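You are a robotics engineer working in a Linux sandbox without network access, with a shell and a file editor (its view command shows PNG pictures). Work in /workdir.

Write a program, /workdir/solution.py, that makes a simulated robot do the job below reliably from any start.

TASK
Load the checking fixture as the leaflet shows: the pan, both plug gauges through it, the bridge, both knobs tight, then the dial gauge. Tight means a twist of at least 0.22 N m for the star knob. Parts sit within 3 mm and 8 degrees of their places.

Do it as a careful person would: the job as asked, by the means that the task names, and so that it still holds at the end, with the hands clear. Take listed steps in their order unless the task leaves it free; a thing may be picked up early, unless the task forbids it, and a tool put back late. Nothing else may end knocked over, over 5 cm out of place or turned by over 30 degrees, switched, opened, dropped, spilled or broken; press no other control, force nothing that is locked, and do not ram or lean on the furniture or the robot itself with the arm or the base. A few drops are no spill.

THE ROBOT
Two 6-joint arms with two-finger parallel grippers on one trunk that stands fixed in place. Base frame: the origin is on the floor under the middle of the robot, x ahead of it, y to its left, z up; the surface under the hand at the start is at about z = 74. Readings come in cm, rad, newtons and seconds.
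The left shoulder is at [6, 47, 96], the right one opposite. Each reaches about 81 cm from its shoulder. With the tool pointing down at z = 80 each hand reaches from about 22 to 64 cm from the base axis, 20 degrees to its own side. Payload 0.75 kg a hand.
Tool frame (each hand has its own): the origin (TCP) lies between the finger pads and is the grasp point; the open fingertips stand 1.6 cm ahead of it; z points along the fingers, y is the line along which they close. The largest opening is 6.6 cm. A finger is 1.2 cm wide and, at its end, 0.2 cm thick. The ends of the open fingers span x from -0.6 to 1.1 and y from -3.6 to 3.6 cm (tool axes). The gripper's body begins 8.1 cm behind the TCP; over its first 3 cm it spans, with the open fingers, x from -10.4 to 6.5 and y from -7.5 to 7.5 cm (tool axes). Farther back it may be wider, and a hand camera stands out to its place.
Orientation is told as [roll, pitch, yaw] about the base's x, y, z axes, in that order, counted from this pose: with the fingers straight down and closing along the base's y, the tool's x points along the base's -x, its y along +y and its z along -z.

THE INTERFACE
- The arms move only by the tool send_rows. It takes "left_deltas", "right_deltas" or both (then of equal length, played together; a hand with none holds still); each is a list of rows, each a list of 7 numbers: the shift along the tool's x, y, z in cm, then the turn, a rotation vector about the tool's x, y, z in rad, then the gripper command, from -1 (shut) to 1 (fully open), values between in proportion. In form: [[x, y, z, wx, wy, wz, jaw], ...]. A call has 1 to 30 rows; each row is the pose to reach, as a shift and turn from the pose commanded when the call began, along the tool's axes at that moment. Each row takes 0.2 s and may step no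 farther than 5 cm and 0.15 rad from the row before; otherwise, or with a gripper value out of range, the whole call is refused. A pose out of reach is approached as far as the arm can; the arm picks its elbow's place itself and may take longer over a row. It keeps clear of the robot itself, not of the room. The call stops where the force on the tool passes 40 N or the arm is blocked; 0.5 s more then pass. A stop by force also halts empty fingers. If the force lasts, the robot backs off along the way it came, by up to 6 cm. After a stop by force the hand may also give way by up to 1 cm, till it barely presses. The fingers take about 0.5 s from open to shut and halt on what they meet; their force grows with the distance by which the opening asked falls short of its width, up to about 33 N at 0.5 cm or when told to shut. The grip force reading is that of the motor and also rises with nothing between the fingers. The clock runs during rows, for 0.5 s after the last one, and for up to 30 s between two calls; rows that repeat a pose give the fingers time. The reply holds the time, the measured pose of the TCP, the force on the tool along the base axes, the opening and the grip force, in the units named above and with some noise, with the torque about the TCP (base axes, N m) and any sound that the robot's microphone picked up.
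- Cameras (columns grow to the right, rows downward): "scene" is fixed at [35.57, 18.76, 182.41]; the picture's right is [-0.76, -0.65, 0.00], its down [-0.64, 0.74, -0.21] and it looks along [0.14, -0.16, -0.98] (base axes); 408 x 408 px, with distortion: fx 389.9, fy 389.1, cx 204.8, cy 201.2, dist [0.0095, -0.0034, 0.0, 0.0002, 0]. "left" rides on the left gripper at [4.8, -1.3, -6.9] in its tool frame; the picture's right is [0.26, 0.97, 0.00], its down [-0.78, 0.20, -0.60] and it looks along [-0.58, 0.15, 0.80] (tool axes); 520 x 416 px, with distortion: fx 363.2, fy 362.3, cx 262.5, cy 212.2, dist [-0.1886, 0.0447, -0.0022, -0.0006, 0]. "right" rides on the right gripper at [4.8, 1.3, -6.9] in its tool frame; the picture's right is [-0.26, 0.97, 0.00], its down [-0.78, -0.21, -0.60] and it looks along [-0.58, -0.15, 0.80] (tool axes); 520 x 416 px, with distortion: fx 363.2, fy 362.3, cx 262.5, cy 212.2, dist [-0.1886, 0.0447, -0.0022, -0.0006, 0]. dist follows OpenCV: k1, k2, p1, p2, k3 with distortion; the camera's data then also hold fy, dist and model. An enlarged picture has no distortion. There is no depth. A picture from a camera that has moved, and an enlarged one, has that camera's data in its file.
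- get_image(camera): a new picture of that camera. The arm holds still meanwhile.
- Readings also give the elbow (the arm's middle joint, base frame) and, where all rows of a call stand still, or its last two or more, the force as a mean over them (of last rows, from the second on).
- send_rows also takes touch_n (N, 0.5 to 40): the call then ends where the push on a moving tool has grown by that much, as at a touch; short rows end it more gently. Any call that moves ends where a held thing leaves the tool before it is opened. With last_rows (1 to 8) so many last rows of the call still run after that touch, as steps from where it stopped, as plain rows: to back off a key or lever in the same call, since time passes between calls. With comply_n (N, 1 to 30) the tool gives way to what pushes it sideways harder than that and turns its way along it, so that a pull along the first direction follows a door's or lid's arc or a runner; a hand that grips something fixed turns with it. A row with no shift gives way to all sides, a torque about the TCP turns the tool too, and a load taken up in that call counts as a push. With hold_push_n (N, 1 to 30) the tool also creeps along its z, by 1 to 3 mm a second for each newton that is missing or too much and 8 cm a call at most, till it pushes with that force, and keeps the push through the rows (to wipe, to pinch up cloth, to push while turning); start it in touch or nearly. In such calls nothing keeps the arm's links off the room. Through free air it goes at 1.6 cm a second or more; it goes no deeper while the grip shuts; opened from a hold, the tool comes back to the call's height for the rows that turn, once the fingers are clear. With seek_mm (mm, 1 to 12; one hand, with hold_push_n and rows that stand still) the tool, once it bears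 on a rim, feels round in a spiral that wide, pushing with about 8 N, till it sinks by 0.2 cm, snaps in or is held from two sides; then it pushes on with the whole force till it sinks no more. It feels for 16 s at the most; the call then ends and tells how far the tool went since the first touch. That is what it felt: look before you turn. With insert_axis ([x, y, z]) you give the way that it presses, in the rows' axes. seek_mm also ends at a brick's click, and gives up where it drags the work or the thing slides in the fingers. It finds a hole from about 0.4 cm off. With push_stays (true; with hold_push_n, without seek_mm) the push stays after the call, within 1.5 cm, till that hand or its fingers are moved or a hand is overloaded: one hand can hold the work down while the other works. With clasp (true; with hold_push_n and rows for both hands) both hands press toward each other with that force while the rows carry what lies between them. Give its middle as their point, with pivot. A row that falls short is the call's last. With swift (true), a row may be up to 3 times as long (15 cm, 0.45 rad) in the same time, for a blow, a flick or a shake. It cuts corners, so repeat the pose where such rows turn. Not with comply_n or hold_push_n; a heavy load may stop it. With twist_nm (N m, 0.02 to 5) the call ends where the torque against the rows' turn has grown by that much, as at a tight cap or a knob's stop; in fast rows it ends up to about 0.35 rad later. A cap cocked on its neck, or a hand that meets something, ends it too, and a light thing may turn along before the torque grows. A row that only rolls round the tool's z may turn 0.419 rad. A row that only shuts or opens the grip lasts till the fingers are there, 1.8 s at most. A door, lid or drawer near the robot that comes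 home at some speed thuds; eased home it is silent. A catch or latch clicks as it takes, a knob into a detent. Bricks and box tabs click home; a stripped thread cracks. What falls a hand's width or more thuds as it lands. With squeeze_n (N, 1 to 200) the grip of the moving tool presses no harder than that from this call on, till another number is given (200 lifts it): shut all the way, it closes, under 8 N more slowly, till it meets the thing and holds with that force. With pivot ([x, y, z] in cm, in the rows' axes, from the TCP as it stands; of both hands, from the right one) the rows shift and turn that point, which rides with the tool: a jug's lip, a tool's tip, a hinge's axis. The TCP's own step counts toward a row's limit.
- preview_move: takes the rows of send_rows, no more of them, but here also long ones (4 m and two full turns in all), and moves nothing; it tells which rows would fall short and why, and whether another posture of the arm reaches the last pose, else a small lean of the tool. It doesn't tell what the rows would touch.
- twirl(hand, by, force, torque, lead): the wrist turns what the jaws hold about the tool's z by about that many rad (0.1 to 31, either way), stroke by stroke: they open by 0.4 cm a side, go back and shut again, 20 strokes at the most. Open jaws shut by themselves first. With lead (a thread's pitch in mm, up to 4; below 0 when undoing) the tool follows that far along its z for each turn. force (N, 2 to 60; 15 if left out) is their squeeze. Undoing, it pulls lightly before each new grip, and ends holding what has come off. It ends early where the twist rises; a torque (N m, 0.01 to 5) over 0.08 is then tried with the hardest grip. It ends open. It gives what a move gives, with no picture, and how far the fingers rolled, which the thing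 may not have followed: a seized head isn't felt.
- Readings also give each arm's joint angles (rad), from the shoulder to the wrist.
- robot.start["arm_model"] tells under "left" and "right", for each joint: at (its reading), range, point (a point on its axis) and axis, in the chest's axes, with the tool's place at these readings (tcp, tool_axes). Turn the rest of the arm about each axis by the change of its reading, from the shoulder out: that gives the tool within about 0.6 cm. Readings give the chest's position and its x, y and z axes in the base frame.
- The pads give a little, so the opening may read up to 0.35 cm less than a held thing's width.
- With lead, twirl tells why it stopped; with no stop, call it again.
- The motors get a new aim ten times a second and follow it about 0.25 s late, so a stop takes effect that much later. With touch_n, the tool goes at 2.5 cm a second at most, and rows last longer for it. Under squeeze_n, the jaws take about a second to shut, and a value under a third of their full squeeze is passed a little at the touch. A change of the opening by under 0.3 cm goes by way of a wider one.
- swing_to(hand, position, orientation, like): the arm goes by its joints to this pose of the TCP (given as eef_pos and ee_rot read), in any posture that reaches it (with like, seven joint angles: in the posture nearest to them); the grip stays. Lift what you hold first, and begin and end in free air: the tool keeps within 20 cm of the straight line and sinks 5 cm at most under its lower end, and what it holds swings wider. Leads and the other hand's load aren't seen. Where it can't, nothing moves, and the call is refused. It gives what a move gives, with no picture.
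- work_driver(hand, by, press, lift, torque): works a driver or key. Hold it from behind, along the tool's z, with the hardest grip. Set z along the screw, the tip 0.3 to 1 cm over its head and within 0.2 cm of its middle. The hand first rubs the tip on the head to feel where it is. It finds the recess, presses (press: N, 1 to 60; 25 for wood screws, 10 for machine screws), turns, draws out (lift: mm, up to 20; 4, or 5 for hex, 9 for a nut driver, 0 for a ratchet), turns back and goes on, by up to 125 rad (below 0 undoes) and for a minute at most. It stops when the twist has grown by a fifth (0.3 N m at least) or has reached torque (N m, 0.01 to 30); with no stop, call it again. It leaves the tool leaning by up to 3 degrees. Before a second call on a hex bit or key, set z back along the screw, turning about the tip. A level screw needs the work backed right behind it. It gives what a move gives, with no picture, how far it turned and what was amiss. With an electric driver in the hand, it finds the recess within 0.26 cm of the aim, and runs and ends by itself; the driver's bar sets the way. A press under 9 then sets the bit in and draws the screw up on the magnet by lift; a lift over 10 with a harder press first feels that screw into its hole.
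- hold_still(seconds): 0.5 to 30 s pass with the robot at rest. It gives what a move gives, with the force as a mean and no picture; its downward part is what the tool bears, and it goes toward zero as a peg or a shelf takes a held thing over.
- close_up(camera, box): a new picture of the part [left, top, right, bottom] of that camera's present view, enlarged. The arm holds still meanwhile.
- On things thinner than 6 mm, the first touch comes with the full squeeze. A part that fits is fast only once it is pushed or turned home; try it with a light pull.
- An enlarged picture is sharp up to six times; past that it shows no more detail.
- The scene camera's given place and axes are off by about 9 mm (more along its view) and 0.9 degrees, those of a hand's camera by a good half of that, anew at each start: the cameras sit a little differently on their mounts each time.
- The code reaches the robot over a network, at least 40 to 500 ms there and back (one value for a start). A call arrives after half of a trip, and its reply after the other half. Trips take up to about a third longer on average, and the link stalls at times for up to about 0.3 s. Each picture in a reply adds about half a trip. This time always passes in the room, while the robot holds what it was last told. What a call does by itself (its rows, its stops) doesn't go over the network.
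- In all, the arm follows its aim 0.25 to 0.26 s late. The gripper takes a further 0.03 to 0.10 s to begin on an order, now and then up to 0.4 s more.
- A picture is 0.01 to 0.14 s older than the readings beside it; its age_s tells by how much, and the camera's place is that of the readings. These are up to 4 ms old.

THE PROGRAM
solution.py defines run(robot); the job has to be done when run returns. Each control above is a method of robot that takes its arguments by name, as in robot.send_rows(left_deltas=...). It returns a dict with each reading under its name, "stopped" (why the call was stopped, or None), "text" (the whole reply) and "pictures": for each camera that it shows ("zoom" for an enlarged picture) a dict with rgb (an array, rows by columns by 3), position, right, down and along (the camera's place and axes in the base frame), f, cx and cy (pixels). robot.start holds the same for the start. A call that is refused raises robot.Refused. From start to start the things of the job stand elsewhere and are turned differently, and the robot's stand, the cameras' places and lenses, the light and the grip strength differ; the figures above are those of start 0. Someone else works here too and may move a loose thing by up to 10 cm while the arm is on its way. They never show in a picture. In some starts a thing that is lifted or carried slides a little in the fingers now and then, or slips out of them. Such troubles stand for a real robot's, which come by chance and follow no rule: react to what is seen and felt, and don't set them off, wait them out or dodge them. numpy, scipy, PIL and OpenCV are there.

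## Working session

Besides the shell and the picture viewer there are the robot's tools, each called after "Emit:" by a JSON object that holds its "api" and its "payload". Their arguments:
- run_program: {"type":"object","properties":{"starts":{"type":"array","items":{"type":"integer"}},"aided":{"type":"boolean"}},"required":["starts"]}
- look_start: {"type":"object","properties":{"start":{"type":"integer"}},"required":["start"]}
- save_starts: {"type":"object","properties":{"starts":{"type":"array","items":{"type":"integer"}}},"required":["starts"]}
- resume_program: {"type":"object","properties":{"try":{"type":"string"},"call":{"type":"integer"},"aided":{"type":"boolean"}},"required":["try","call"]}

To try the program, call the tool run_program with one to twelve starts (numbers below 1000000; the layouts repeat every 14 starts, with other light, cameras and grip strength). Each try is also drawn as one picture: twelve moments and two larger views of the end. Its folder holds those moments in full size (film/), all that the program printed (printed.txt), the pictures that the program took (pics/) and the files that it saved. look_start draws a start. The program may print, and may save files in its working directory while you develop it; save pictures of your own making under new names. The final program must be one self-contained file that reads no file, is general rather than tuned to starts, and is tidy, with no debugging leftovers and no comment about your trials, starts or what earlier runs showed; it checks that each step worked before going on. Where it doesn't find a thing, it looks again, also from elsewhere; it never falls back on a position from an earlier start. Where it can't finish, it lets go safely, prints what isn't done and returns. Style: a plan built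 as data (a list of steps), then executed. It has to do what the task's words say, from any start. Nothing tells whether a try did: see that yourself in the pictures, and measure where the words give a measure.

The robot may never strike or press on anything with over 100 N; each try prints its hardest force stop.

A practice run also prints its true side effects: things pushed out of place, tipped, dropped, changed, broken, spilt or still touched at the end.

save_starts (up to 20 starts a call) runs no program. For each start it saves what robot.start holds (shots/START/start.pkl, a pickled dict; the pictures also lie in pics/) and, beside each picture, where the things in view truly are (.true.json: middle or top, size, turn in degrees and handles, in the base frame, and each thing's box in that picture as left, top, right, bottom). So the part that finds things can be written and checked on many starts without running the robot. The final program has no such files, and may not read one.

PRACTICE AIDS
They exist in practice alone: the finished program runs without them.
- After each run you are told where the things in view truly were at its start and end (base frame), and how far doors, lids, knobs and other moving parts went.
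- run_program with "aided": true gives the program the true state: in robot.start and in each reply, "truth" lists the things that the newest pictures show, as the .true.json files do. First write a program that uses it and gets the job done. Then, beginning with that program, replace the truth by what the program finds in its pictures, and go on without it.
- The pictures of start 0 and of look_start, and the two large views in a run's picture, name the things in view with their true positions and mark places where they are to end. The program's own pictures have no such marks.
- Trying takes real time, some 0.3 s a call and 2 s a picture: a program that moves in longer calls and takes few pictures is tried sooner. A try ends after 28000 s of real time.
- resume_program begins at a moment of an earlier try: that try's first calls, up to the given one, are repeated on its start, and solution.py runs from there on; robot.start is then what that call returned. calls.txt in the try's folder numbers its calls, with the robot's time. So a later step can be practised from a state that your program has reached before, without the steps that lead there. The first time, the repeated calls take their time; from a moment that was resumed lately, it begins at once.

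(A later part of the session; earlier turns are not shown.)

```bash
cd /workdir && grep -v "route\|find \|settle" runs/013_start3/log.txt | cut -c1-150 | awk -F'[[ ]' '$2>705' | awk '{ if ($3=="spin" && $4=="0.02") {n++; if (n%4==1) print} else {n=0; print}}' | head -100
```

```text
[708 1215s] PRINT Trying again: row 1 steps farther than a row can; nothing moved
[708 1215s] stroke right 300 [0. 0. 1.] lean [0. 0. 0.]
[716 1238s] spin 5.24 went 5.226 lag5 -0.51 T [-0.02  0.42  0.04] F [6.7, 3.1, 9.9] w 3.19 3.19
[719 1240s] PRINT Trying again: row 1 steps farther than a row can; nothing moved
[719 1240s] stroke right 300 [0. 0. 1.] lean [0. 0. 0.]
[726 1262s]   ! send_rows stopped in row 15 (right hand): the torque grew by the amount asked; the commanded pose is now the measured one ['stopped in
[726 1262s] spin 5.24 went 5.119 lag5 0.00 T [ 0.09 -0.24 -0.44] F [-6.7, -4.0, -0.2] w 3.19 3.19
[728 1264s] spin 0.02 went -0.003 lag5 -2.01 T [-0.07  0.3   0.01] F [11.1, 8.4, -7.4] w 3.19 3.19
[732 1268s] spin 0.02 went 0.015 lag5 -4.22 T [-0.01  0.27  0.45] F [8.0, 5.1, -5.9] w 3.19 3.19
[736 1272s] spin 0.02 went 0.027 lag5 -4.23 T [0.1  0.4  0.57] F [10.3, 3.2, -6.9] w 3.19 3.19
[748 1288s] inspect right star k [ 52.37 -18.74  82.11] tilt 1.3 moved [ 0.    0.   -0.06] low 7.10 score 0.45
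[748 1288s] sits right knob True [ 0.02  0.04 -0.64]
[749 1293s] CHECKPOINT tighten the right knob
[749 1293s] STEP tighten the left knob
[749 1293s] stroke left 120 [0.28 0.   0.96] lean [19.54 22.   19.81]
[755 1317s]   ! send_rows stopped in row 16 (left hand): the torque grew by the amount asked; the commanded pose is now the measured one ['stopped in 
[755 1317s] spin 2.09 went -0.994 lag5 0.00 T [-0.3  -0.09 -0.16] F [-5.7, 3.8, 0.5] w 3.19 2.96
[757 1319s] spin 0.02 went -0.007 lag5 1.16 T [ 0.4  -0.08  0.14] F [12.5, -9.7, -4.9] w 2.96 2.96
[761 1323s] spin 0.02 went -0.030 lag5 1.50 T [0.21 0.   0.2 ] F [11.9, -10.0, -3.6] w 2.96 2.96
[765 1327s] spin 0.02 went -0.042 lag5 0.87 T [-0.03 -0.14  0.03] F [6.7, -4.3, -7.5] w 2.93 2.89
[769 1332s] spin 0.02 went -0.026 lag5 0.56 T [ 0.09 -0.22  0.  ] F [-1.0, 2.0, -5.6] w 2.62 2.51
[773 1336s] spin 0.02 went -0.036 lag5 0.34 T [ 0.04 -0.18  0.  ] F [-10.9, 9.1, -7.3] w 2.43 2.39
[775 1338s]   ! send_rows stopped in row 2 (left hand): the force on the tool passed its limit at 40 N (the readings are from after the stop); the com
[775 1338s] spin 0.02 went -0.028 lag5 0.00 T [-0.02 -0.13  0.05] F [0.8, 1.5, 5.1] w 2.32 0.0
[776 1339s]   ! send_rows None ['stops so far: 1, the hardest at 40 N']
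[776 1339s] spin 0.02 went -0.025 lag5 0.12 T [-0.05 -0.14 -0.01] F [-10.7, 8.4, -0.4] w 0.0 0.0
[777 1340s]   ! send_rows None ['stops so far: 1, the hardest at 40 N']
[777 1340s] spin 0.02 went -0.020 lag5 0.55 T [-0.02 -0.15  0.04] F [-9.6, 8.7, -0.2] w 0.0 0.0
[778 1342s]   ! send_rows None ['stops so far: 1, the hardest at 40 N']
[778 1342s] spin 0.02 went -0.036 lag5 0.04 T [-0.08 -0.15  0.01] F [-12.4, 9.5, -1.5] w 0.0 0.0
[779 1342s]   ! send_rows None ['stops so far: 1, the hardest at 40 N']
[779 1342s] spin 0.02 went -0.021 lag5 0.40 T [0.11 0.03 0.  ] F [-11.8, 9.9, 2.3] w 0.0 0.0
[780 1344s]   ! send_rows None ['stops so far: 1, the hardest at 40 N']
[780 1344s] spin 0.02 went -0.023 lag5 0.64 T [-0.01 -0.15  0.03] F [-16.5, 14.0, 2.2] w 0.0 0.0
[781 1345s]   ! send_rows None ['stops so far: 1, the hardest at 40 N']
[781 1345s] spin 0.02 went -0.034 lag5 0.24 T [ 0.17  0.21 -0.05] F [-5.7, 5.3, 3.0] w 0.0 0.0
[782 1346s]   ! send_rows None ['stops so far: 1, the hardest at 40 N']
[782 1346s] spin 0.02 went -0.033 lag5 -0.14 T [-0.04 -0.17  0.05] F [-19.6, 16.9, 1.4] w 0.0 0.0
[783 1347s]   ! send_rows None ['stops so far: 1, the hardest at 40 N']
[783 1347s] spin 0.02 went -0.022 lag5 0.10 T [-0.02 -0.12  0.08] F [-15.9, 14.2, 2.4] w 0.0 0.0
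[784 1348s]   ! send_rows None ['stops so far: 1, the hardest at 40 N']
[784 1348s] spin 0.02 went -0.028 lag5 0.02 T [-0.02 -0.22  0.03] F [-22.0, 16.7, 2.6] w 0.0 0.0
[785 1349s]   ! send_rows None ['stops so far: 1, the hardest at 40 N']
[785 1349s] spin 0.02 went -0.021 lag5 0.28 T [-0.06 -0.16  0.01] F [-22.8, 20.7, 4.5] w 0.0 0.0
[786 1350s]   ! send_rows None ['stops so far: 1, the hardest at 40 N']
[786 1350s] spin 0.02 went -0.032 lag5 -0.11 T [-0.03 -0.12  0.01] F [-22.6, 19.6, 5.2] w 0.0 0.0
[787 1351s]   ! send_rows None ['stops so far: 1, the hardest at 40 N']
[788 1352s]   ! send_rows None ['stops so far: 1, the hardest at 40 N']
[789 1357s]   ! send_rows None ['stops so far: 1, the hardest at 40 N']
[790 1358s]   ! send_rows None ['stops so far: 1, the hardest at 40 N']
[791 1359s]   ! send_rows None ['stops so far: 1, the hardest at 40 N']
[792 1360s]   ! send_rows None ['stops so far: 1, the hardest at 40 N']
[793 1361s]   ! send_rows None ['stops so far: 1, the hardest at 40 N']
[794 1362s]   ! send_rows None ['stops so far: 1, the hardest at 40 N']
[795 1364s]   ! send_rows None ['stops so far: 1, the hardest at 40 N']
[796 1365s]   ! send_rows None ['stops so far: 1, the hardest at 40 N']
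[797 1366s]   ! send_rows stopped in row 3 (left hand): the torque grew by the amount asked; the commanded pose is now the measured one ['stops so far
[797 1366s] spin 2.09 went -0.079 lag5 0.00 T [-0.04 -0.05 -0.27] F [-8.6, 8.1, -0.8] w 3.27 3.23
[798 1367s]   ! send_rows None ['stops so far: 1, the hardest at 40 N']
[799 1368s]   ! send_rows None ['stops so far: 1, the hardest at 40 N']
[799 1368s] spin 0.02 went -0.000 lag5 1.37 T [ 0.23 -0.16  0.04] F [2.9, -3.0, -0.3] w 3.23 3.23
[800 1370s]   ! send_rows None ['stops so far: 1, the hardest at 40 N']
[800 1370s] spin 0.02 went -0.014 lag5 1.79 T [0.47 0.36 0.21] F [17.2, -17.6, -0.3] w 3.23 3.23
[801 1371s]   ! send_rows None ['stops so far: 1, the hardest at 40 N']
[801 1371s] spin 0.02 went -0.010 lag5 2.43 T [0.3  0.21 0.29] F [21.8, -19.6, -1.0] w 3.23 3.23
[802 1372s]   ! send_rows None ['stops so far: 1, the hardest at 40 N']
[802 1372s] spin 0.02 went -0.022 lag5 2.39 T [0.29 0.17 0.37] F [19.4, -18.8, -0.8] w 3.23 3.23
[803 1373s]   ! send_rows None ['stops so far: 1, the hardest at 40 N']
[803 1373s] spin 0.02 went -0.023 lag5 2.30 T [0.21 0.16 0.25] F [24.6, -22.5, -3.9] w 3.23 3.23
[804 1374s]   ! send_rows None ['stops so far: 1, the hardest at 40 N']
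[804 1374s] spin 0.02 went -0.017 lag5 2.60 T [0.32 0.16 0.31] F [27.6, -25.3, -4.3] w 3.23 3.23
[805 1375s]   ! send_rows stopped in row 2 (left hand): the force on the tool passed its limit at 40 N (the readings are from after the stop); the com
[805 1375s] spin 0.02 went -0.014 lag5 0.00 T [0.18 0.08 0.03] F [-5.6, 5.5, -0.7] w 3.23 3.23
[806 1376s]   ! send_rows None ['stops so far: 2, the hardest at 40 N']
[806 1376s] spin 0.02 went -0.005 lag5 0.99 T [0.53 0.22 0.24] F [10.7, -10.8, 4.1] w 3.23 3.23
[807 1377s]   ! send_rows None ['stops so far: 2, the hardest at 40 N']
[807 1377s] spin 0.02 went -0.018 lag5 1.27 T [0.41 0.18 0.32] F [11.5, -12.3, 3.0] w 3.23 3.23
[808 1378s]   ! send_rows None ['stops so far: 2, the hardest at 40 N']
[808 1378s] spin 0.02 went -0.021 lag5 1.36 T [ 0.26 -0.09  0.29] F [11.2, -11.5, 0.5] w 3.23 3.23
[809 1379s]   ! send_rows None ['stops so far: 2, the hardest at 40 N']
[809 1379s] spin 0.02 went -0.022 lag5 1.41 T [0.41 0.16 0.35] F [18.3, -18.5, 0.4] w 3.23 3.23
[810 1380s]   ! send_rows None ['stops so far: 2, the hardest at 40 N']
[810 1380s] spin 0.02 went -0.023 lag5 1.43 T [0.32 0.08 0.26] F [20.4, -19.1, -0.7] w 3.23 3.23
[811 1381s]   ! send_rows None ['stops so far: 2, the hardest at 40 N']
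[811 1381s] spin 0.02 went -0.028 lag5 1.20 T [-0.06 -0.27  0.19] F [13.0, -12.3, -7.4] w 3.23 3.27
[812 1382s]   ! send_rows None ['stops so far: 2, the hardest at 40 N']
[812 1382s] spin 0.02 went -0.026 lag5 1.05 T [0.36 0.03 0.3 ] F [25.7, -24.6, -5.8] w 3.27 3.27
[813 1384s]   ! send_rows stopped in row 2 (left hand): the force on the tool passed its limit at 40 N (the readings are from after the stop); the com
[813 1384s] spin 0.02 went -0.019 lag5 0.00 T [0.26 0.08 0.09] F [-2.3, 2.4, -0.1] w 3.27 3.27
[814 1385s]   ! send_rows None ['stops so far: 3, the hardest at 40 N']
[814 1385s] spin 0.02 went -0.009 lag5 0.90 T [ 0.32 -0.23  0.24] F [1.4, -2.4, 2.3] w 3.27 3.27
[815 1386s]   ! send_rows None ['stops so far: 3, the hardest at 40 N']
[815 1386s] spin 0.02 went -0.016 lag5 1.36 T [0.4  0.05 0.22] F [11.3, -11.9, 1.6] w 3.27 3.27
[816 1387s]   ! send_rows None ['stops so far: 3, the hardest at 40 N']
[816 1387s] spin 0.02 went -0.021 lag5 1.60 T [0.21 0.15 0.24] F [15.7, -15.3, 0.6] w 3.27 3.27
[817 1388s]   ! send_rows None ['stops so far: 3, the hardest at 40 N']
[817 1388s] spin 0.02 went -0.026 lag5 1.54 T [0.21 0.02 0.24] F [15.4, -14.6, 0.0] w 3.27 3.27
[818 1389s]   ! send_rows None ['stops so far: 3, the hardest at 40 N']
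[818 1389s] spin 0.02 went -0.023 lag5 1.68 T [0.18 0.08 0.2 ] F [19.4, -18.1, -0.2] w 3.27 3.27
[819 1390s]   ! send_rows None ['stops so far: 3, the hardest at 40 N']
```

```bash
cd /workdir && grep "spin" runs/013_start3/log.txt | awk -F'[[ ]' '$2>724 && $2<776' | cut -c1-130; grep -v "route\|find \|settle\|spin\|  ! " runs/013_start3/log.txt | cut -c1-170 | awk -F'[[ ]' '$2>775'
```

```text
[726 1262s] spin 5.24 went 5.119 lag5 0.00 T [ 0.09 -0.24 -0.44] F [-6.7, -4.0, -0.2] w 3.19 3.19
[728 1264s] spin 0.02 went -0.003 lag5 -2.01 T [-0.07  0.3   0.01] F [11.1, 8.4, -7.4] w 3.19 3.19
[729 1264s] spin 0.02 went -0.000 lag5 -3.28 T [-0.06  0.29  0.23] F [12.7, 8.2, -5.0] w 3.19 3.19
[730 1266s] spin 0.02 went 0.019 lag5 -3.44 T [-0.03  0.2   0.25] F [4.5, 3.1, -12.5] w 3.19 3.19
[731 1267s] spin 0.02 went 0.016 lag5 -3.80 T [-0.02  0.27  0.41] F [7.9, 5.1, -6.1] w 3.19 3.19
[732 1268s] spin 0.02 went 0.015 lag5 -4.22 T [-0.01  0.27  0.45] F [8.0, 5.1, -5.9] w 3.19 3.19
[733 1269s] spin 0.02 went 0.023 lag5 -4.17 T [0.12 0.11 0.51] F [-0.5, -0.4, -9.3] w 3.19 3.19
[734 1270s] spin 0.02 went 0.017 lag5 -4.49 T [-0.17  0.21  0.55] F [8.7, 5.2, -6.0] w 3.19 3.19
[735 1271s] spin 0.02 went 0.022 lag5 -4.51 T [ 0.18 -0.22  0.55] F [-5.1, -3.7, -13.8] w 3.19 3.19
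[736 1272s] spin 0.02 went 0.027 lag5 -4.23 T [0.1  0.4  0.57] F [10.3, 3.2, -6.9] w 3.19 3.19
[755 1317s] spin 2.09 went -0.994 lag5 0.00 T [-0.3  -0.09 -0.16] F [-5.7, 3.8, 0.5] w 3.19 2.96
[757 1319s] spin 0.02 went -0.007 lag5 1.16 T [ 0.4  -0.08  0.14] F [12.5, -9.7, -4.9] w 2.96 2.96
[758 1320s] spin 0.02 went -0.030 lag5 1.06 T [ 0.32 -0.14  0.18] F [10.1, -8.9, -3.6] w 2.96 2.96
[759 1321s] spin 0.02 went -0.021 lag5 1.47 T [0.29 0.07 0.24] F [12.0, -9.0, -2.9] w 2.96 2.96
[760 1322s] spin 0.02 went -0.026 lag5 1.59 T [-0.01 -0.16  0.19] F [7.8, -5.6, -2.8] w 2.96 2.96
[761 1323s] spin 0.02 went -0.030 lag5 1.50 T [0.21 0.   0.2 ] F [11.9, -10.0, -3.6] w 2.96 2.96
[762 1324s] spin 0.02 went -0.028 lag5 1.53 T [-0.02 -0.14  0.25] F [8.3, -6.8, -6.4] w 2.96 2.96
[763 1325s] spin 0.02 went -0.031 lag5 1.36 T [-0.04 -0.16  0.2 ] F [7.8, -5.8, -7.0] w 2.96 2.96
[764 1326s] spin 0.02 went -0.024 lag5 1.61 T [-0.03 -0.13  0.26] F [7.7, -7.2, -7.7] w 2.96 2.93
[765 1327s] spin 0.02 went -0.042 lag5 0.87 T [-0.03 -0.14  0.03] F [6.7, -4.3, -7.5] w 2.93 2.89
[766 1328s] spin 0.02 went -0.022 lag5 1.27 T [0.21 0.19 0.06] F [10.6, -8.0, -3.8] w 2.89 2.89
[767 1329s] spin 0.02 went -0.044 lag5 0.39 T [ 0.11 -0.18 -0.14] F [8.4, -5.8, -2.5] w 2.89 2.74
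[768 1330s] spin 0.02 went -0.028 lag5 0.41 T [-0.01 -0.22 -0.11] F [1.9, -1.4, -3.7] w 2.74 2.62
[769 1332s] spin 0.02 went -0.026 lag5 0.56 T [ 0.09 -0.22  0.  ] F [-1.0, 2.0, -5.6] w 2.62 2.51
[770 1333s] spin 0.02 went -0.029 lag5 0.54 T [-0.09 -0.19  0.04] F [-0.8, 1.7, -1.9] w 2.51 2.47
[771 1334s] spin 0.02 went -0.027 lag5 0.59 T [ 0.05 -0.14  0.02] F [-0.5, 2.4, -2.9] w 2.47 2.43
[772 1335s] spin 0.02 went -0.024 lag5 0.82 T [-0.03 -0.14  0.09] F [-6.6, 7.8, -5.1] w 2.43 2.43
[773 1336s] spin 0.02 went -0.036 lag5 0.34 T [ 0.04 -0.18  0.  ] F [-10.9, 9.1, -7.3] w 2.43 2.39
[774 1337s] spin 0.02 went -0.021 lag5 0.71 T [ 0.03 -0.1   0.09] F [-11.9, 10.6, -8.6] w 2.39 2.32
[775 1338s] spin 0.02 went -0.028 lag5 0.00 T [-0.02 -0.13  0.05] F [0.8, 1.5, 5.1] w 2.32 0.0
[1466 2170s] inspect left star k [52.37  2.49 82.26] tilt 1.7 moved [-0.01 -0.    0.09] low 7.24 score 0.48
[1466 2170s] sits left knob True [0.15 0.36 0.86]
[1467 2173s] CHECKPOINT tighten the left knob
[1467 2173s] STEP stand the dial gauge in the bridge
[1473 2185s] inspect right dial g [ 45.66 -23.    76.23] tilt 41.9 moved [-0.    0.03 -0.08] low -0.07 score 0.60
[1486 2204s] gauge S dial g [ 45.42 -22.95  80.79] tilt 41.7 score 0.69 change [-0.49  0.01 -0.53]mm [-0.83  0.25  0.29]deg
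[1486 2204s] picked dial gauge width 4.07 of 4.2
[1493 2215s] gauge W dial g [52.31 -8.24 87.27] tilt 1.4 score 0.72 change [ 0.04  0.08 -0.08]mm [0.08 0.01 0.15]deg
[1498 2219s] gauge W dial g [52.09 -8.35 84.76] tilt 0.2 score 0.70 change [-0.    0.08 -0.23]mm [1.17 0.03 3.21]deg
[1499 2222s] trim 1 calls; miss [-0.48 -0.54 -0.2 ] [-0.2  -0.41 -1.55] above 0.71
[1526 2251s] press 27 calls; above 0.05 off [ 0.04 -0.11  0.49] [-0.86  0.22 -1.37] F [-6.1, -4.1, 3.4]
[1532 2255s] located dial g [52.41 -8.14 80.45] tilt 0.3 in fixture [0.05 0.01 3.45] moved [ 0.05 -0.02 -0.  ] score 0.67
[1532 2255s] sits dial True [ 0.45 -0.    0.53]
[1533 2257s] CHECKPOINT stand the dial gauge in the bridge
[1533 2257s] STEP check the loaded fixture
[1537 2270s] CHECKPOINT check the loaded fixture
[1537 2270s] ALL DONE
```

View /workdir/runs/013_start3/film.png

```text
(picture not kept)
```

```bash
cd /workdir && grep "spin 2.09" runs/013_start3/log.txt | awk -F'[[ ]' '$2>754' | cut -c1-130; grep "spin" runs/013_start3/log.txt | tail -12 | cut -c1-130;  grep "spin" runs/013_start3/log.txt | awk -F'[[ ]' '$2>754' | awk '{s+=$6} END {print s}'; for s in 6 8; do grep "spin\|located\|Trying\|press" runs/013_start$s/log.txt | grep -v "row 1"| cut -c1-150; done
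```

```text
[755 1317s] spin 2.09 went -0.994 lag5 0.00 T [-0.3  -0.09 -0.16] F [-5.7, 3.8, 0.5] w 3.19 2.96
[797 1366s] spin 2.09 went -0.079 lag5 0.00 T [-0.04 -0.05 -0.27] F [-8.6, 8.1, -0.8] w 3.27 3.23
[835 1410s] spin 2.09 went -0.023 lag5 0.00 T [-0.01 -0.11 -0.21] F [-10.5, 9.5, 0.5] w 3.27 3.27
[874 1463s] spin 2.09 went -2.372 lag5 2.46 T [0.02 0.28 0.45] F [-15.5, 11.0, -5.7] w 3.23 3.19
[881 1475s] spin 2.09 went -0.016 lag5 0.00 T [ 0.22  0.02 -0.07] F [-10.2, 10.9, -1.2] w 3.27 3.27
[919 1519s] spin 2.09 went -0.093 lag5 0.00 T [-0.12 -0.17 -0.28] F [-9.0, 10.6, 0.5] w 3.27 3.23
[957 1563s] spin 2.09 went -0.166 lag5 0.00 T [-0.2  -0.15 -0.15] F [-9.6, 9.3, 0.0] w 3.31 3.23
[994 1608s] spin 2.09 went -0.237 lag5 0.00 T [-0.09 -0.17 -0.19] F [-7.8, 8.6, 0.7] w 3.31 3.23
[1032 1651s] spin 2.09 went -0.039 lag5 0.00 T [ 0.03 -0.07 -0.36] F [-11.0, 10.9, 0.3] w 3.31 3.31
[1070 1699s] spin 2.09 went -0.499 lag5 0.00 T [-0.04 -0.2  -0.09] F [-6.1, 7.3, -0.1] w 3.31 3.23
[1108 1746s] spin 2.09 went -0.023 lag5 0.00 T [-0.07 -0.06 -0.26] F [-10.0, 11.4, -0.1] w 3.23 3.23
[1146 1790s] spin 2.09 went -0.119 lag5 0.00 T [ 0.   -0.08 -0.19] F [-7.8, 8.4, -0.8] w 3.31 3.23
[1183 1833s] spin 2.09 went -0.246 lag5 0.00 T [-0.04 -0.11 -0.2 ] F [-8.3, 7.3, 0.8] w 3.31 3.23
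[1221 1878s] spin 2.09 went -0.037 lag5 0.00 T [-0.02 -0.05 -0.43] F [-10.5, 11.1, 0.5] w 3.31 3.31
[1259 1921s] spin 2.09 went -0.036 lag5 0.00 T [ 0.   -0.09 -0.43] F [-10.0, 12.1, -0.3] w 3.31 3.31
[1297 1966s] spin 2.09 went -0.269 lag5 0.00 T [ 0.02 -0.16 -0.24] F [-9.4, 9.8, -0.6] w 3.31 3.23
[1335 2012s] spin 2.09 went -0.024 lag5 0.00 T [-0.14 -0.09 -0.24] F [-11.1, 11.4, -0.6] w 3.31 3.31
[1373 2056s] spin 2.09 went -0.159 lag5 0.00 T [-0.1  -0.13 -0.25] F [-8.8, 10.5, 0.0] w 3.27 3.23
[1412 2103s] spin 2.09 went -0.191 lag5 0.00 T [-0.17 -0.17 -0.12] F [-8.4, 8.9, 0.3] w 3.27 3.23
[1449 2148s] spin 2.09 went -0.230 lag5 0.00 T [-0.13 -0.13 -0.27] F [-8.6, 9.0, 0.3] w 3.31 3.19
[1437 2131s] spin 0.02 went -0.030 lag5 0.23 T [-0.05 -0.14 -0.01] F [2.9, -3.1, -1.6] w 0.0 0.0
[1438 2132s] spin 0.02 went -0.025 lag5 0.46 T [-0.03 -0.11 -0.02] F [6.3, -7.6, -1.2] w 0.0 0.0
[1439 2133s] spin 0.02 went -0.034 lag5 0.18 T [ 0.19  0.1  -0.01] F [9.0, -8.4, -2.1] w 0.0 0.0
[1440 2134s] spin 0.02 went -0.024 lag5 0.47 T [ 0.14  0.09 -0.03] F [9.3, -9.5, -1.2] w 0.0 0.0
[1441 2135s] spin 0.02 went -0.031 lag5 0.37 T [ 0.15  0.13 -0.01] F [10.7, -9.4, -2.7] w 0.0 0.0
[1442 2136s] spin 0.02 went -0.028 lag5 0.44 T [ 0.11  0.11 -0.03] F [9.2, -9.2, -4.1] w 0.0 0.0
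[1443 2137s] spin 0.02 went -0.035 lag5 0.14 T [ 0.05 -0.01  0.  ] F [7.8, -6.7, -3.3] w 0.0 0.0
[1449 2148s] spin 2.09 went -0.230 lag5 0.00 T [-0.13 -0.13 -0.27] F [-8.6, 9.0, 0.3] w 3.31 3.19
[1451 2150s] spin 0.02 went -0.002 lag5 1.10 T [0.6  0.21 0.23] F [15.2, -14.4, -1.3] w 3.19 3.19
[1452 2151s] spin 0.02 went -0.011 lag5 1.77 T [0.5  0.15 0.43] F [15.7, -15.2, -0.3] w 3.19 3.23
[1453 2152s] spin 0.02 went -0.013 lag5 2.36 T [0.51 0.23 0.45] F [20.2, -20.4, -0.2] w 3.23 3.23
[1454 2153s] spin 0.02 went -0.018 lag5 2.68 T [0.42 0.15 0.56] F [24.0, -21.9, -4.5] w 3.23 3.23
-18.22
[129 229s] press 27 calls; above -0.03 off [-0.16 -0.24 -0.31] [-0.21  0.38  0.06] F [5.9, -5.9, 2.8]
[135 233s] located pan [51.34 -2.   78.5 ] tilt 0.2 in fixture [-0.03 -0.1   3.1 ] moved [-0.   -0.08 -0.03] score 0.64
[188 314s] press 15 calls; above -0.04 off [ 0.52  0.63 -0.41] [ 0.28 -0.21  1.61] F [-10.1, -16.1, 2.7]
[194 318s] located round  [48.47  2.62 78.4 ] tilt 0.1 in fixture [-2.85  4.54  2.2 ] moved [-0.09 -0.03 -0.01] score 0.66
[238 377s] press 10 calls; above 0.05 off [ 0.45 -0.22  0.53] [-2.14  0.18 -0.06] F [-3.9, -3.7, 5.2]
[244 382s] located square [54.15 -6.54 78.28] tilt 5.4 in fixture [ 2.73 -4.88  2.09] moved [-0.12 -0.27 -0.47] score 0.51
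[302 461s] press 17 calls; above 0.04 off [-0.51  0.04  0.38] [ 0.08 -1.77 -0.13] F [-6.2, 6.7, 2.7]
[308 465s] located bridge [51.33 -1.96 80.59] tilt 0.4 in fixture [-0.03 -0.07  5.99] moved [ 0.05 -0.06 -0.01] score 0.52
[345 532s] press 8 calls; above -0.02 off [ 0.59  0.13 -0.15] [-0.28 -0.03  1.07] F [-3.4, -7.2, 5.8]
[394 606s] press 10 calls; above 0.10 off [-0.11  0.13  0.99] [ 0.32  1.03 -0.55] F [-12.2, 11.1, 4.1]
[400 610s] located star k [51.28  8.63 82.89] tilt 0.4 in fixture [ 0.02 10.52  7.9 ] moved [ 0.04 -0.09 -0.06] score 0.59
[409 635s] spin 5.06 went -5.053 lag5 0.49 T [-0.32 -0.08  0.03] F [-3.5, 2.6, 1.3] w 3.3 3.3
[420 659s] spin 5.06 went -5.049 lag5 0.78 T [-0.17  0.12  0.05] F [2.9, -3.6, 0.5] w 3.28 3.22
[431 683s] spin 5.06 went -5.053 lag5 0.68 T [-0.11  0.22  0.1 ] F [6.2, -5.1, 5.0] w 3.3 3.25
[442 706s] spin 5.06 went -5.056 lag5 0.47 T [-0.2  -0.05  0.01] F [-2.1, 3.3, 3.7] w 3.3 3.22
[452 729s] spin 5.06 went -5.049 lag5 0.71 T [-0.25  0.    0.  ] F [-1.1, 1.8, 3.5] w 3.3 3.3
[463 752s] spin 5.06 went -5.051 lag5 0.59 T [0.01 0.07 0.03] F [1.9, -1.5, 3.3] w 3.28 3.22
[474 776s] spin 5.06 went -5.048 lag5 0.88 T [-0.02  0.17  0.08] F [4.8, -5.3, 7.6] w 3.28 3.22
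[484 799s] spin 5.06 went -5.049 lag5 0.74 T [-0.03  0.19  0.08] F [8.2, -7.4, 10.0] w 3.28 3.19
[95 187s] press 4 calls; above -0.15 off [-0.01 -0.48 -1.54] [ 0.23 -0.13  0.24] F [-4.9, -10.6, 5.9]
[116 225s] PRINT Trying again: the left arm was stopped on its way
[138 254s] PRINT Trying again: the pan has moved
[144 262s] PRINT Trying again: the pan isn't where it was
[202 337s] press 23 calls; above 0.17 off [0.38 0.99 1.74] [-1.67  1.07 -0.01] F [-8.6, 13.9, 3.6]
[208 342s] located pan [51.13  1.07 78.45] tilt 0.1 in fixture [0.01 0.07 3.05] moved [-0.06 -0.09 -0.34] score 0.63
[265 423s] press 22 calls; above 0.10 off [ 0.83 -0.14  0.99] [-0.01  0.18  0.64] F [-0.9, -0.8, 7.8]
[271 427s] located round  [48.19  5.47 78.27] tilt 0.7 in fixture [-2.88  4.49  2.07] moved [-0.22  0.01 -0.57] score 0.61
[319 486s] press 13 calls; above 0.00 off [0.56 0.02 0.02] [-0.96  1.31 -0.05] F [0.4, 0.9, 9.4]
[331 501s] located square [54.04 -3.53 78.45] tilt 4.0 in fixture [ 2.95 -4.69  2.26] moved [-0.06 -0.12 -0.28] score 0.47
[386 577s] press 17 calls; above -0.01 off [ 0.02 -0.01 -0.12] [-0.38 -0.63  0.01] F [-4.2, 3.8, 2.9]
[392 582s] located bridge [51.08  1.07 80.44] tilt 1.4 in fixture [-0.03  0.06  5.84] moved [ 0.02 -0.01 -0.15] score 0.45
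[430 633s] press 8 calls; above -0.14 off [-0.76  0.   -1.45] [-0.11  0.08  0.16] F [-0.3, -0.3, 7.0]
[482 707s] press 16 calls; above 0.06 off [-0.47  0.    0.58] [ 0.15  0.63 -0.26] F [-4.7, 3.8, 3.5]
[488 712s] located star k [50.92 11.58 82.83] tilt 0.1 in fixture [-0.03 10.58  7.84] moved [ 0.01 -0.02 -0.08] score 0.49
[496 733s] spin 5.24 went -5.224 lag5 0.75 T [0.   0.14 0.05] F [14.4, -11.1, 8.8] w 3.26 3.2
[507 757s] spin 5.24 went -5.222 lag5 1.06 T [-0.36 -0.04  0.05] F [4.6, -3.1, 2.6] w 3.23 3.2
[518 782s] spin 5.24 went -5.222 lag5 0.94 T [-0.15  0.07  0.04] F [1.0, -0.3, 1.7] w 3.23 3.23
[529 806s] spin 5.24 went -5.222 lag5 0.87 T [-0.33 -0.11  0.05] F [-7.4, 5.3, -0.8] w 3.2 3.23
[539 829s] spin 5.24 went -5.221 lag5 0.92 T [-0.1   0.14  0.01] F [2.7, -1.4, 0.5] w 3.2 3.23
[553 856s] spin 5.24 went -5.224 lag5 0.86 T [-0.05  0.18  0.05] F [1.0, -0.7, 0.5] w 3.2 3.23
[564 879s] spin 5.24 went -5.219 lag5 1.07 T [-0.21  0.04  0.04] F [-3.5, 2.3, 0.9] w 3.2 3.2
[575 903s] spin 5.24 went -5.221 lag5 1.01 T [-0.08  0.25  0.05] F [8.1, -6.3, 7.1] w 3.2 3.2
```

```bash
cd /workdir && ls runs/013_start3/dbg | grep -v pkl | sed -n 10,32p | tr '\n' ' '; cat dev/st.py; cat exp/m4.py; python3 dev/st.py 1 1 runs/013_start3/dbg/0283_gauge.jpg runs/013_start3/dbg/0289_gauge.jpg runs/013_start3/dbg/0295_gauge.jpg
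```

```text
0180_gauge.jpg 0203_locate.jpg 0210_inspect.jpg 0223_gauge.jpg 0233_gauge.jpg 0241_gauge.jpg 0247_gauge.jpg 0253_gauge.jpg 0259_gauge.jpg 0265_gauge.jpg 0271_gauge.jpg 0277_gauge.jpg 0283_gauge.jpg 0289_gauge.jpg 0295_gauge.jpg 0301_gauge.jpg 0319_locate.jpg 0327_inspect.jpg 0335_inspect.jpg 0347_gauge.jpg 0351_gauge.jpg 0368_inspect.jpg 0384_gauge.jpg import sys,cv2,numpy as np
# st.py cols scale files...
cols=int(sys.argv[1]); sc=float(sys.argv[2]); ims=[cv2.imread(f) for f in sys.argv[3:]]
h=max(i.shape[0] for i in ims); w=max(i.shape[1] for i in ims); rows=-(-len(ims)//cols)
M=np.zeros((rows*h,cols*w,3),np.uint8)
for k,(i,f) in enumerate(zip(ims,sys.argv[3:])):
    cv2.putText(i,f.replace('dbg/','').replace('start','')[-28:-4],(4,18),0,.6,(0,255,255),1,cv2.LINE_AA)
    M[k//cols*h:k//cols*h+i.shape[0],k%cols*w:k%cols*w+i.shape[1]]=i
cv2.imwrite('/workdir/dev/t.png',cv2.resize(M,None,fx=sc,fy=sc,interpolation=cv2.INTER_AREA))
def run(robot):
    spy=start_dev(robot)
    try:
        if robot.start['time_s']>1: c=restore()
        else:
            c=Handler(spy); c.find_fixture()
            for a in c.arms: c.calibrate(a)
            c.done=[]; checkpoint(c,'calibrated')
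        F=c.fixture.pose
        S=[(BRIDGE,(0,0,6)),(KNOB,(0,-STUD_Y,7.2))]
        for k,p in S[len(c.done):]:
            for attempt in range(3):
                try:
                    if k in c.missing(): c.survey([k])
                    def cost(t):
                        r=Route(c,t,F@pose(p=p)); r.first(); return r.total
                    part=min([t for t in c.things if t.kind is k and t not in c.done],key=cost)
                    arm=c.install(part,F@pose(p=p)); break
                except Trouble as e:
                    log('TROUBLE',e)
                    if any(a.held for a in c.arms): raise
            else: return
            log('truth',truth(k.name))
            c.done.append(part); checkpoint(c,k.name)
        w=c.other(arm)
        def see(tag):
            v=c.look(w,apply(F,(0,-STUD_Y,8.6)),7.0); shot(tag,[v],[],c.things); log(tag,truth('knob'),'pad',apply(inv(F)@arm.tool.pose,PAD),'lean',np.degrees(angle(arm.tool.pose[:3,2],-EZ)),arm.torque,arm.width)
        see('before')
        for i in range(6):
            r=spy.twirl(hand=arm.name,by=(2,5,15,31,31,31)[i],lead=1.25,torque=0.35); arm.read(r); see('twirl')
    except Exception:
        log(traceback.format_exc())
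```

View /workdir/dev/t.png

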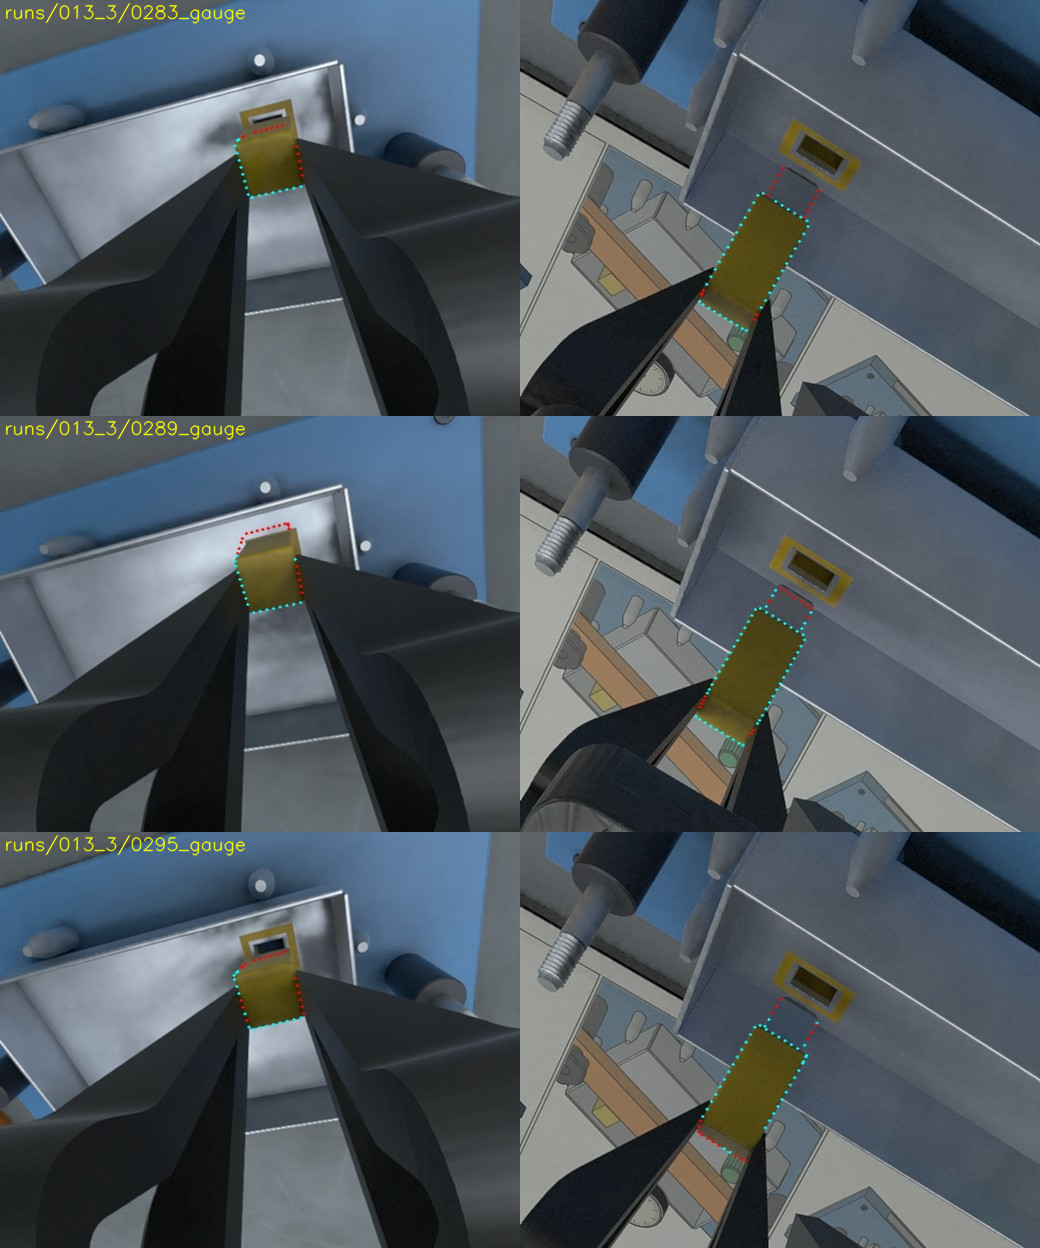

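```bash
cd /workdir && python3 dev/st.py 1 0.8 runs/013_start1/dbg/0310_locate.jpg runs/013_start6/dbg/0244_locate.jpg runs/013_start1/dbg/0087_gauge.jpg runs/013_start1/dbg/0092_gauge.jpg
```

```text
(no output)
```

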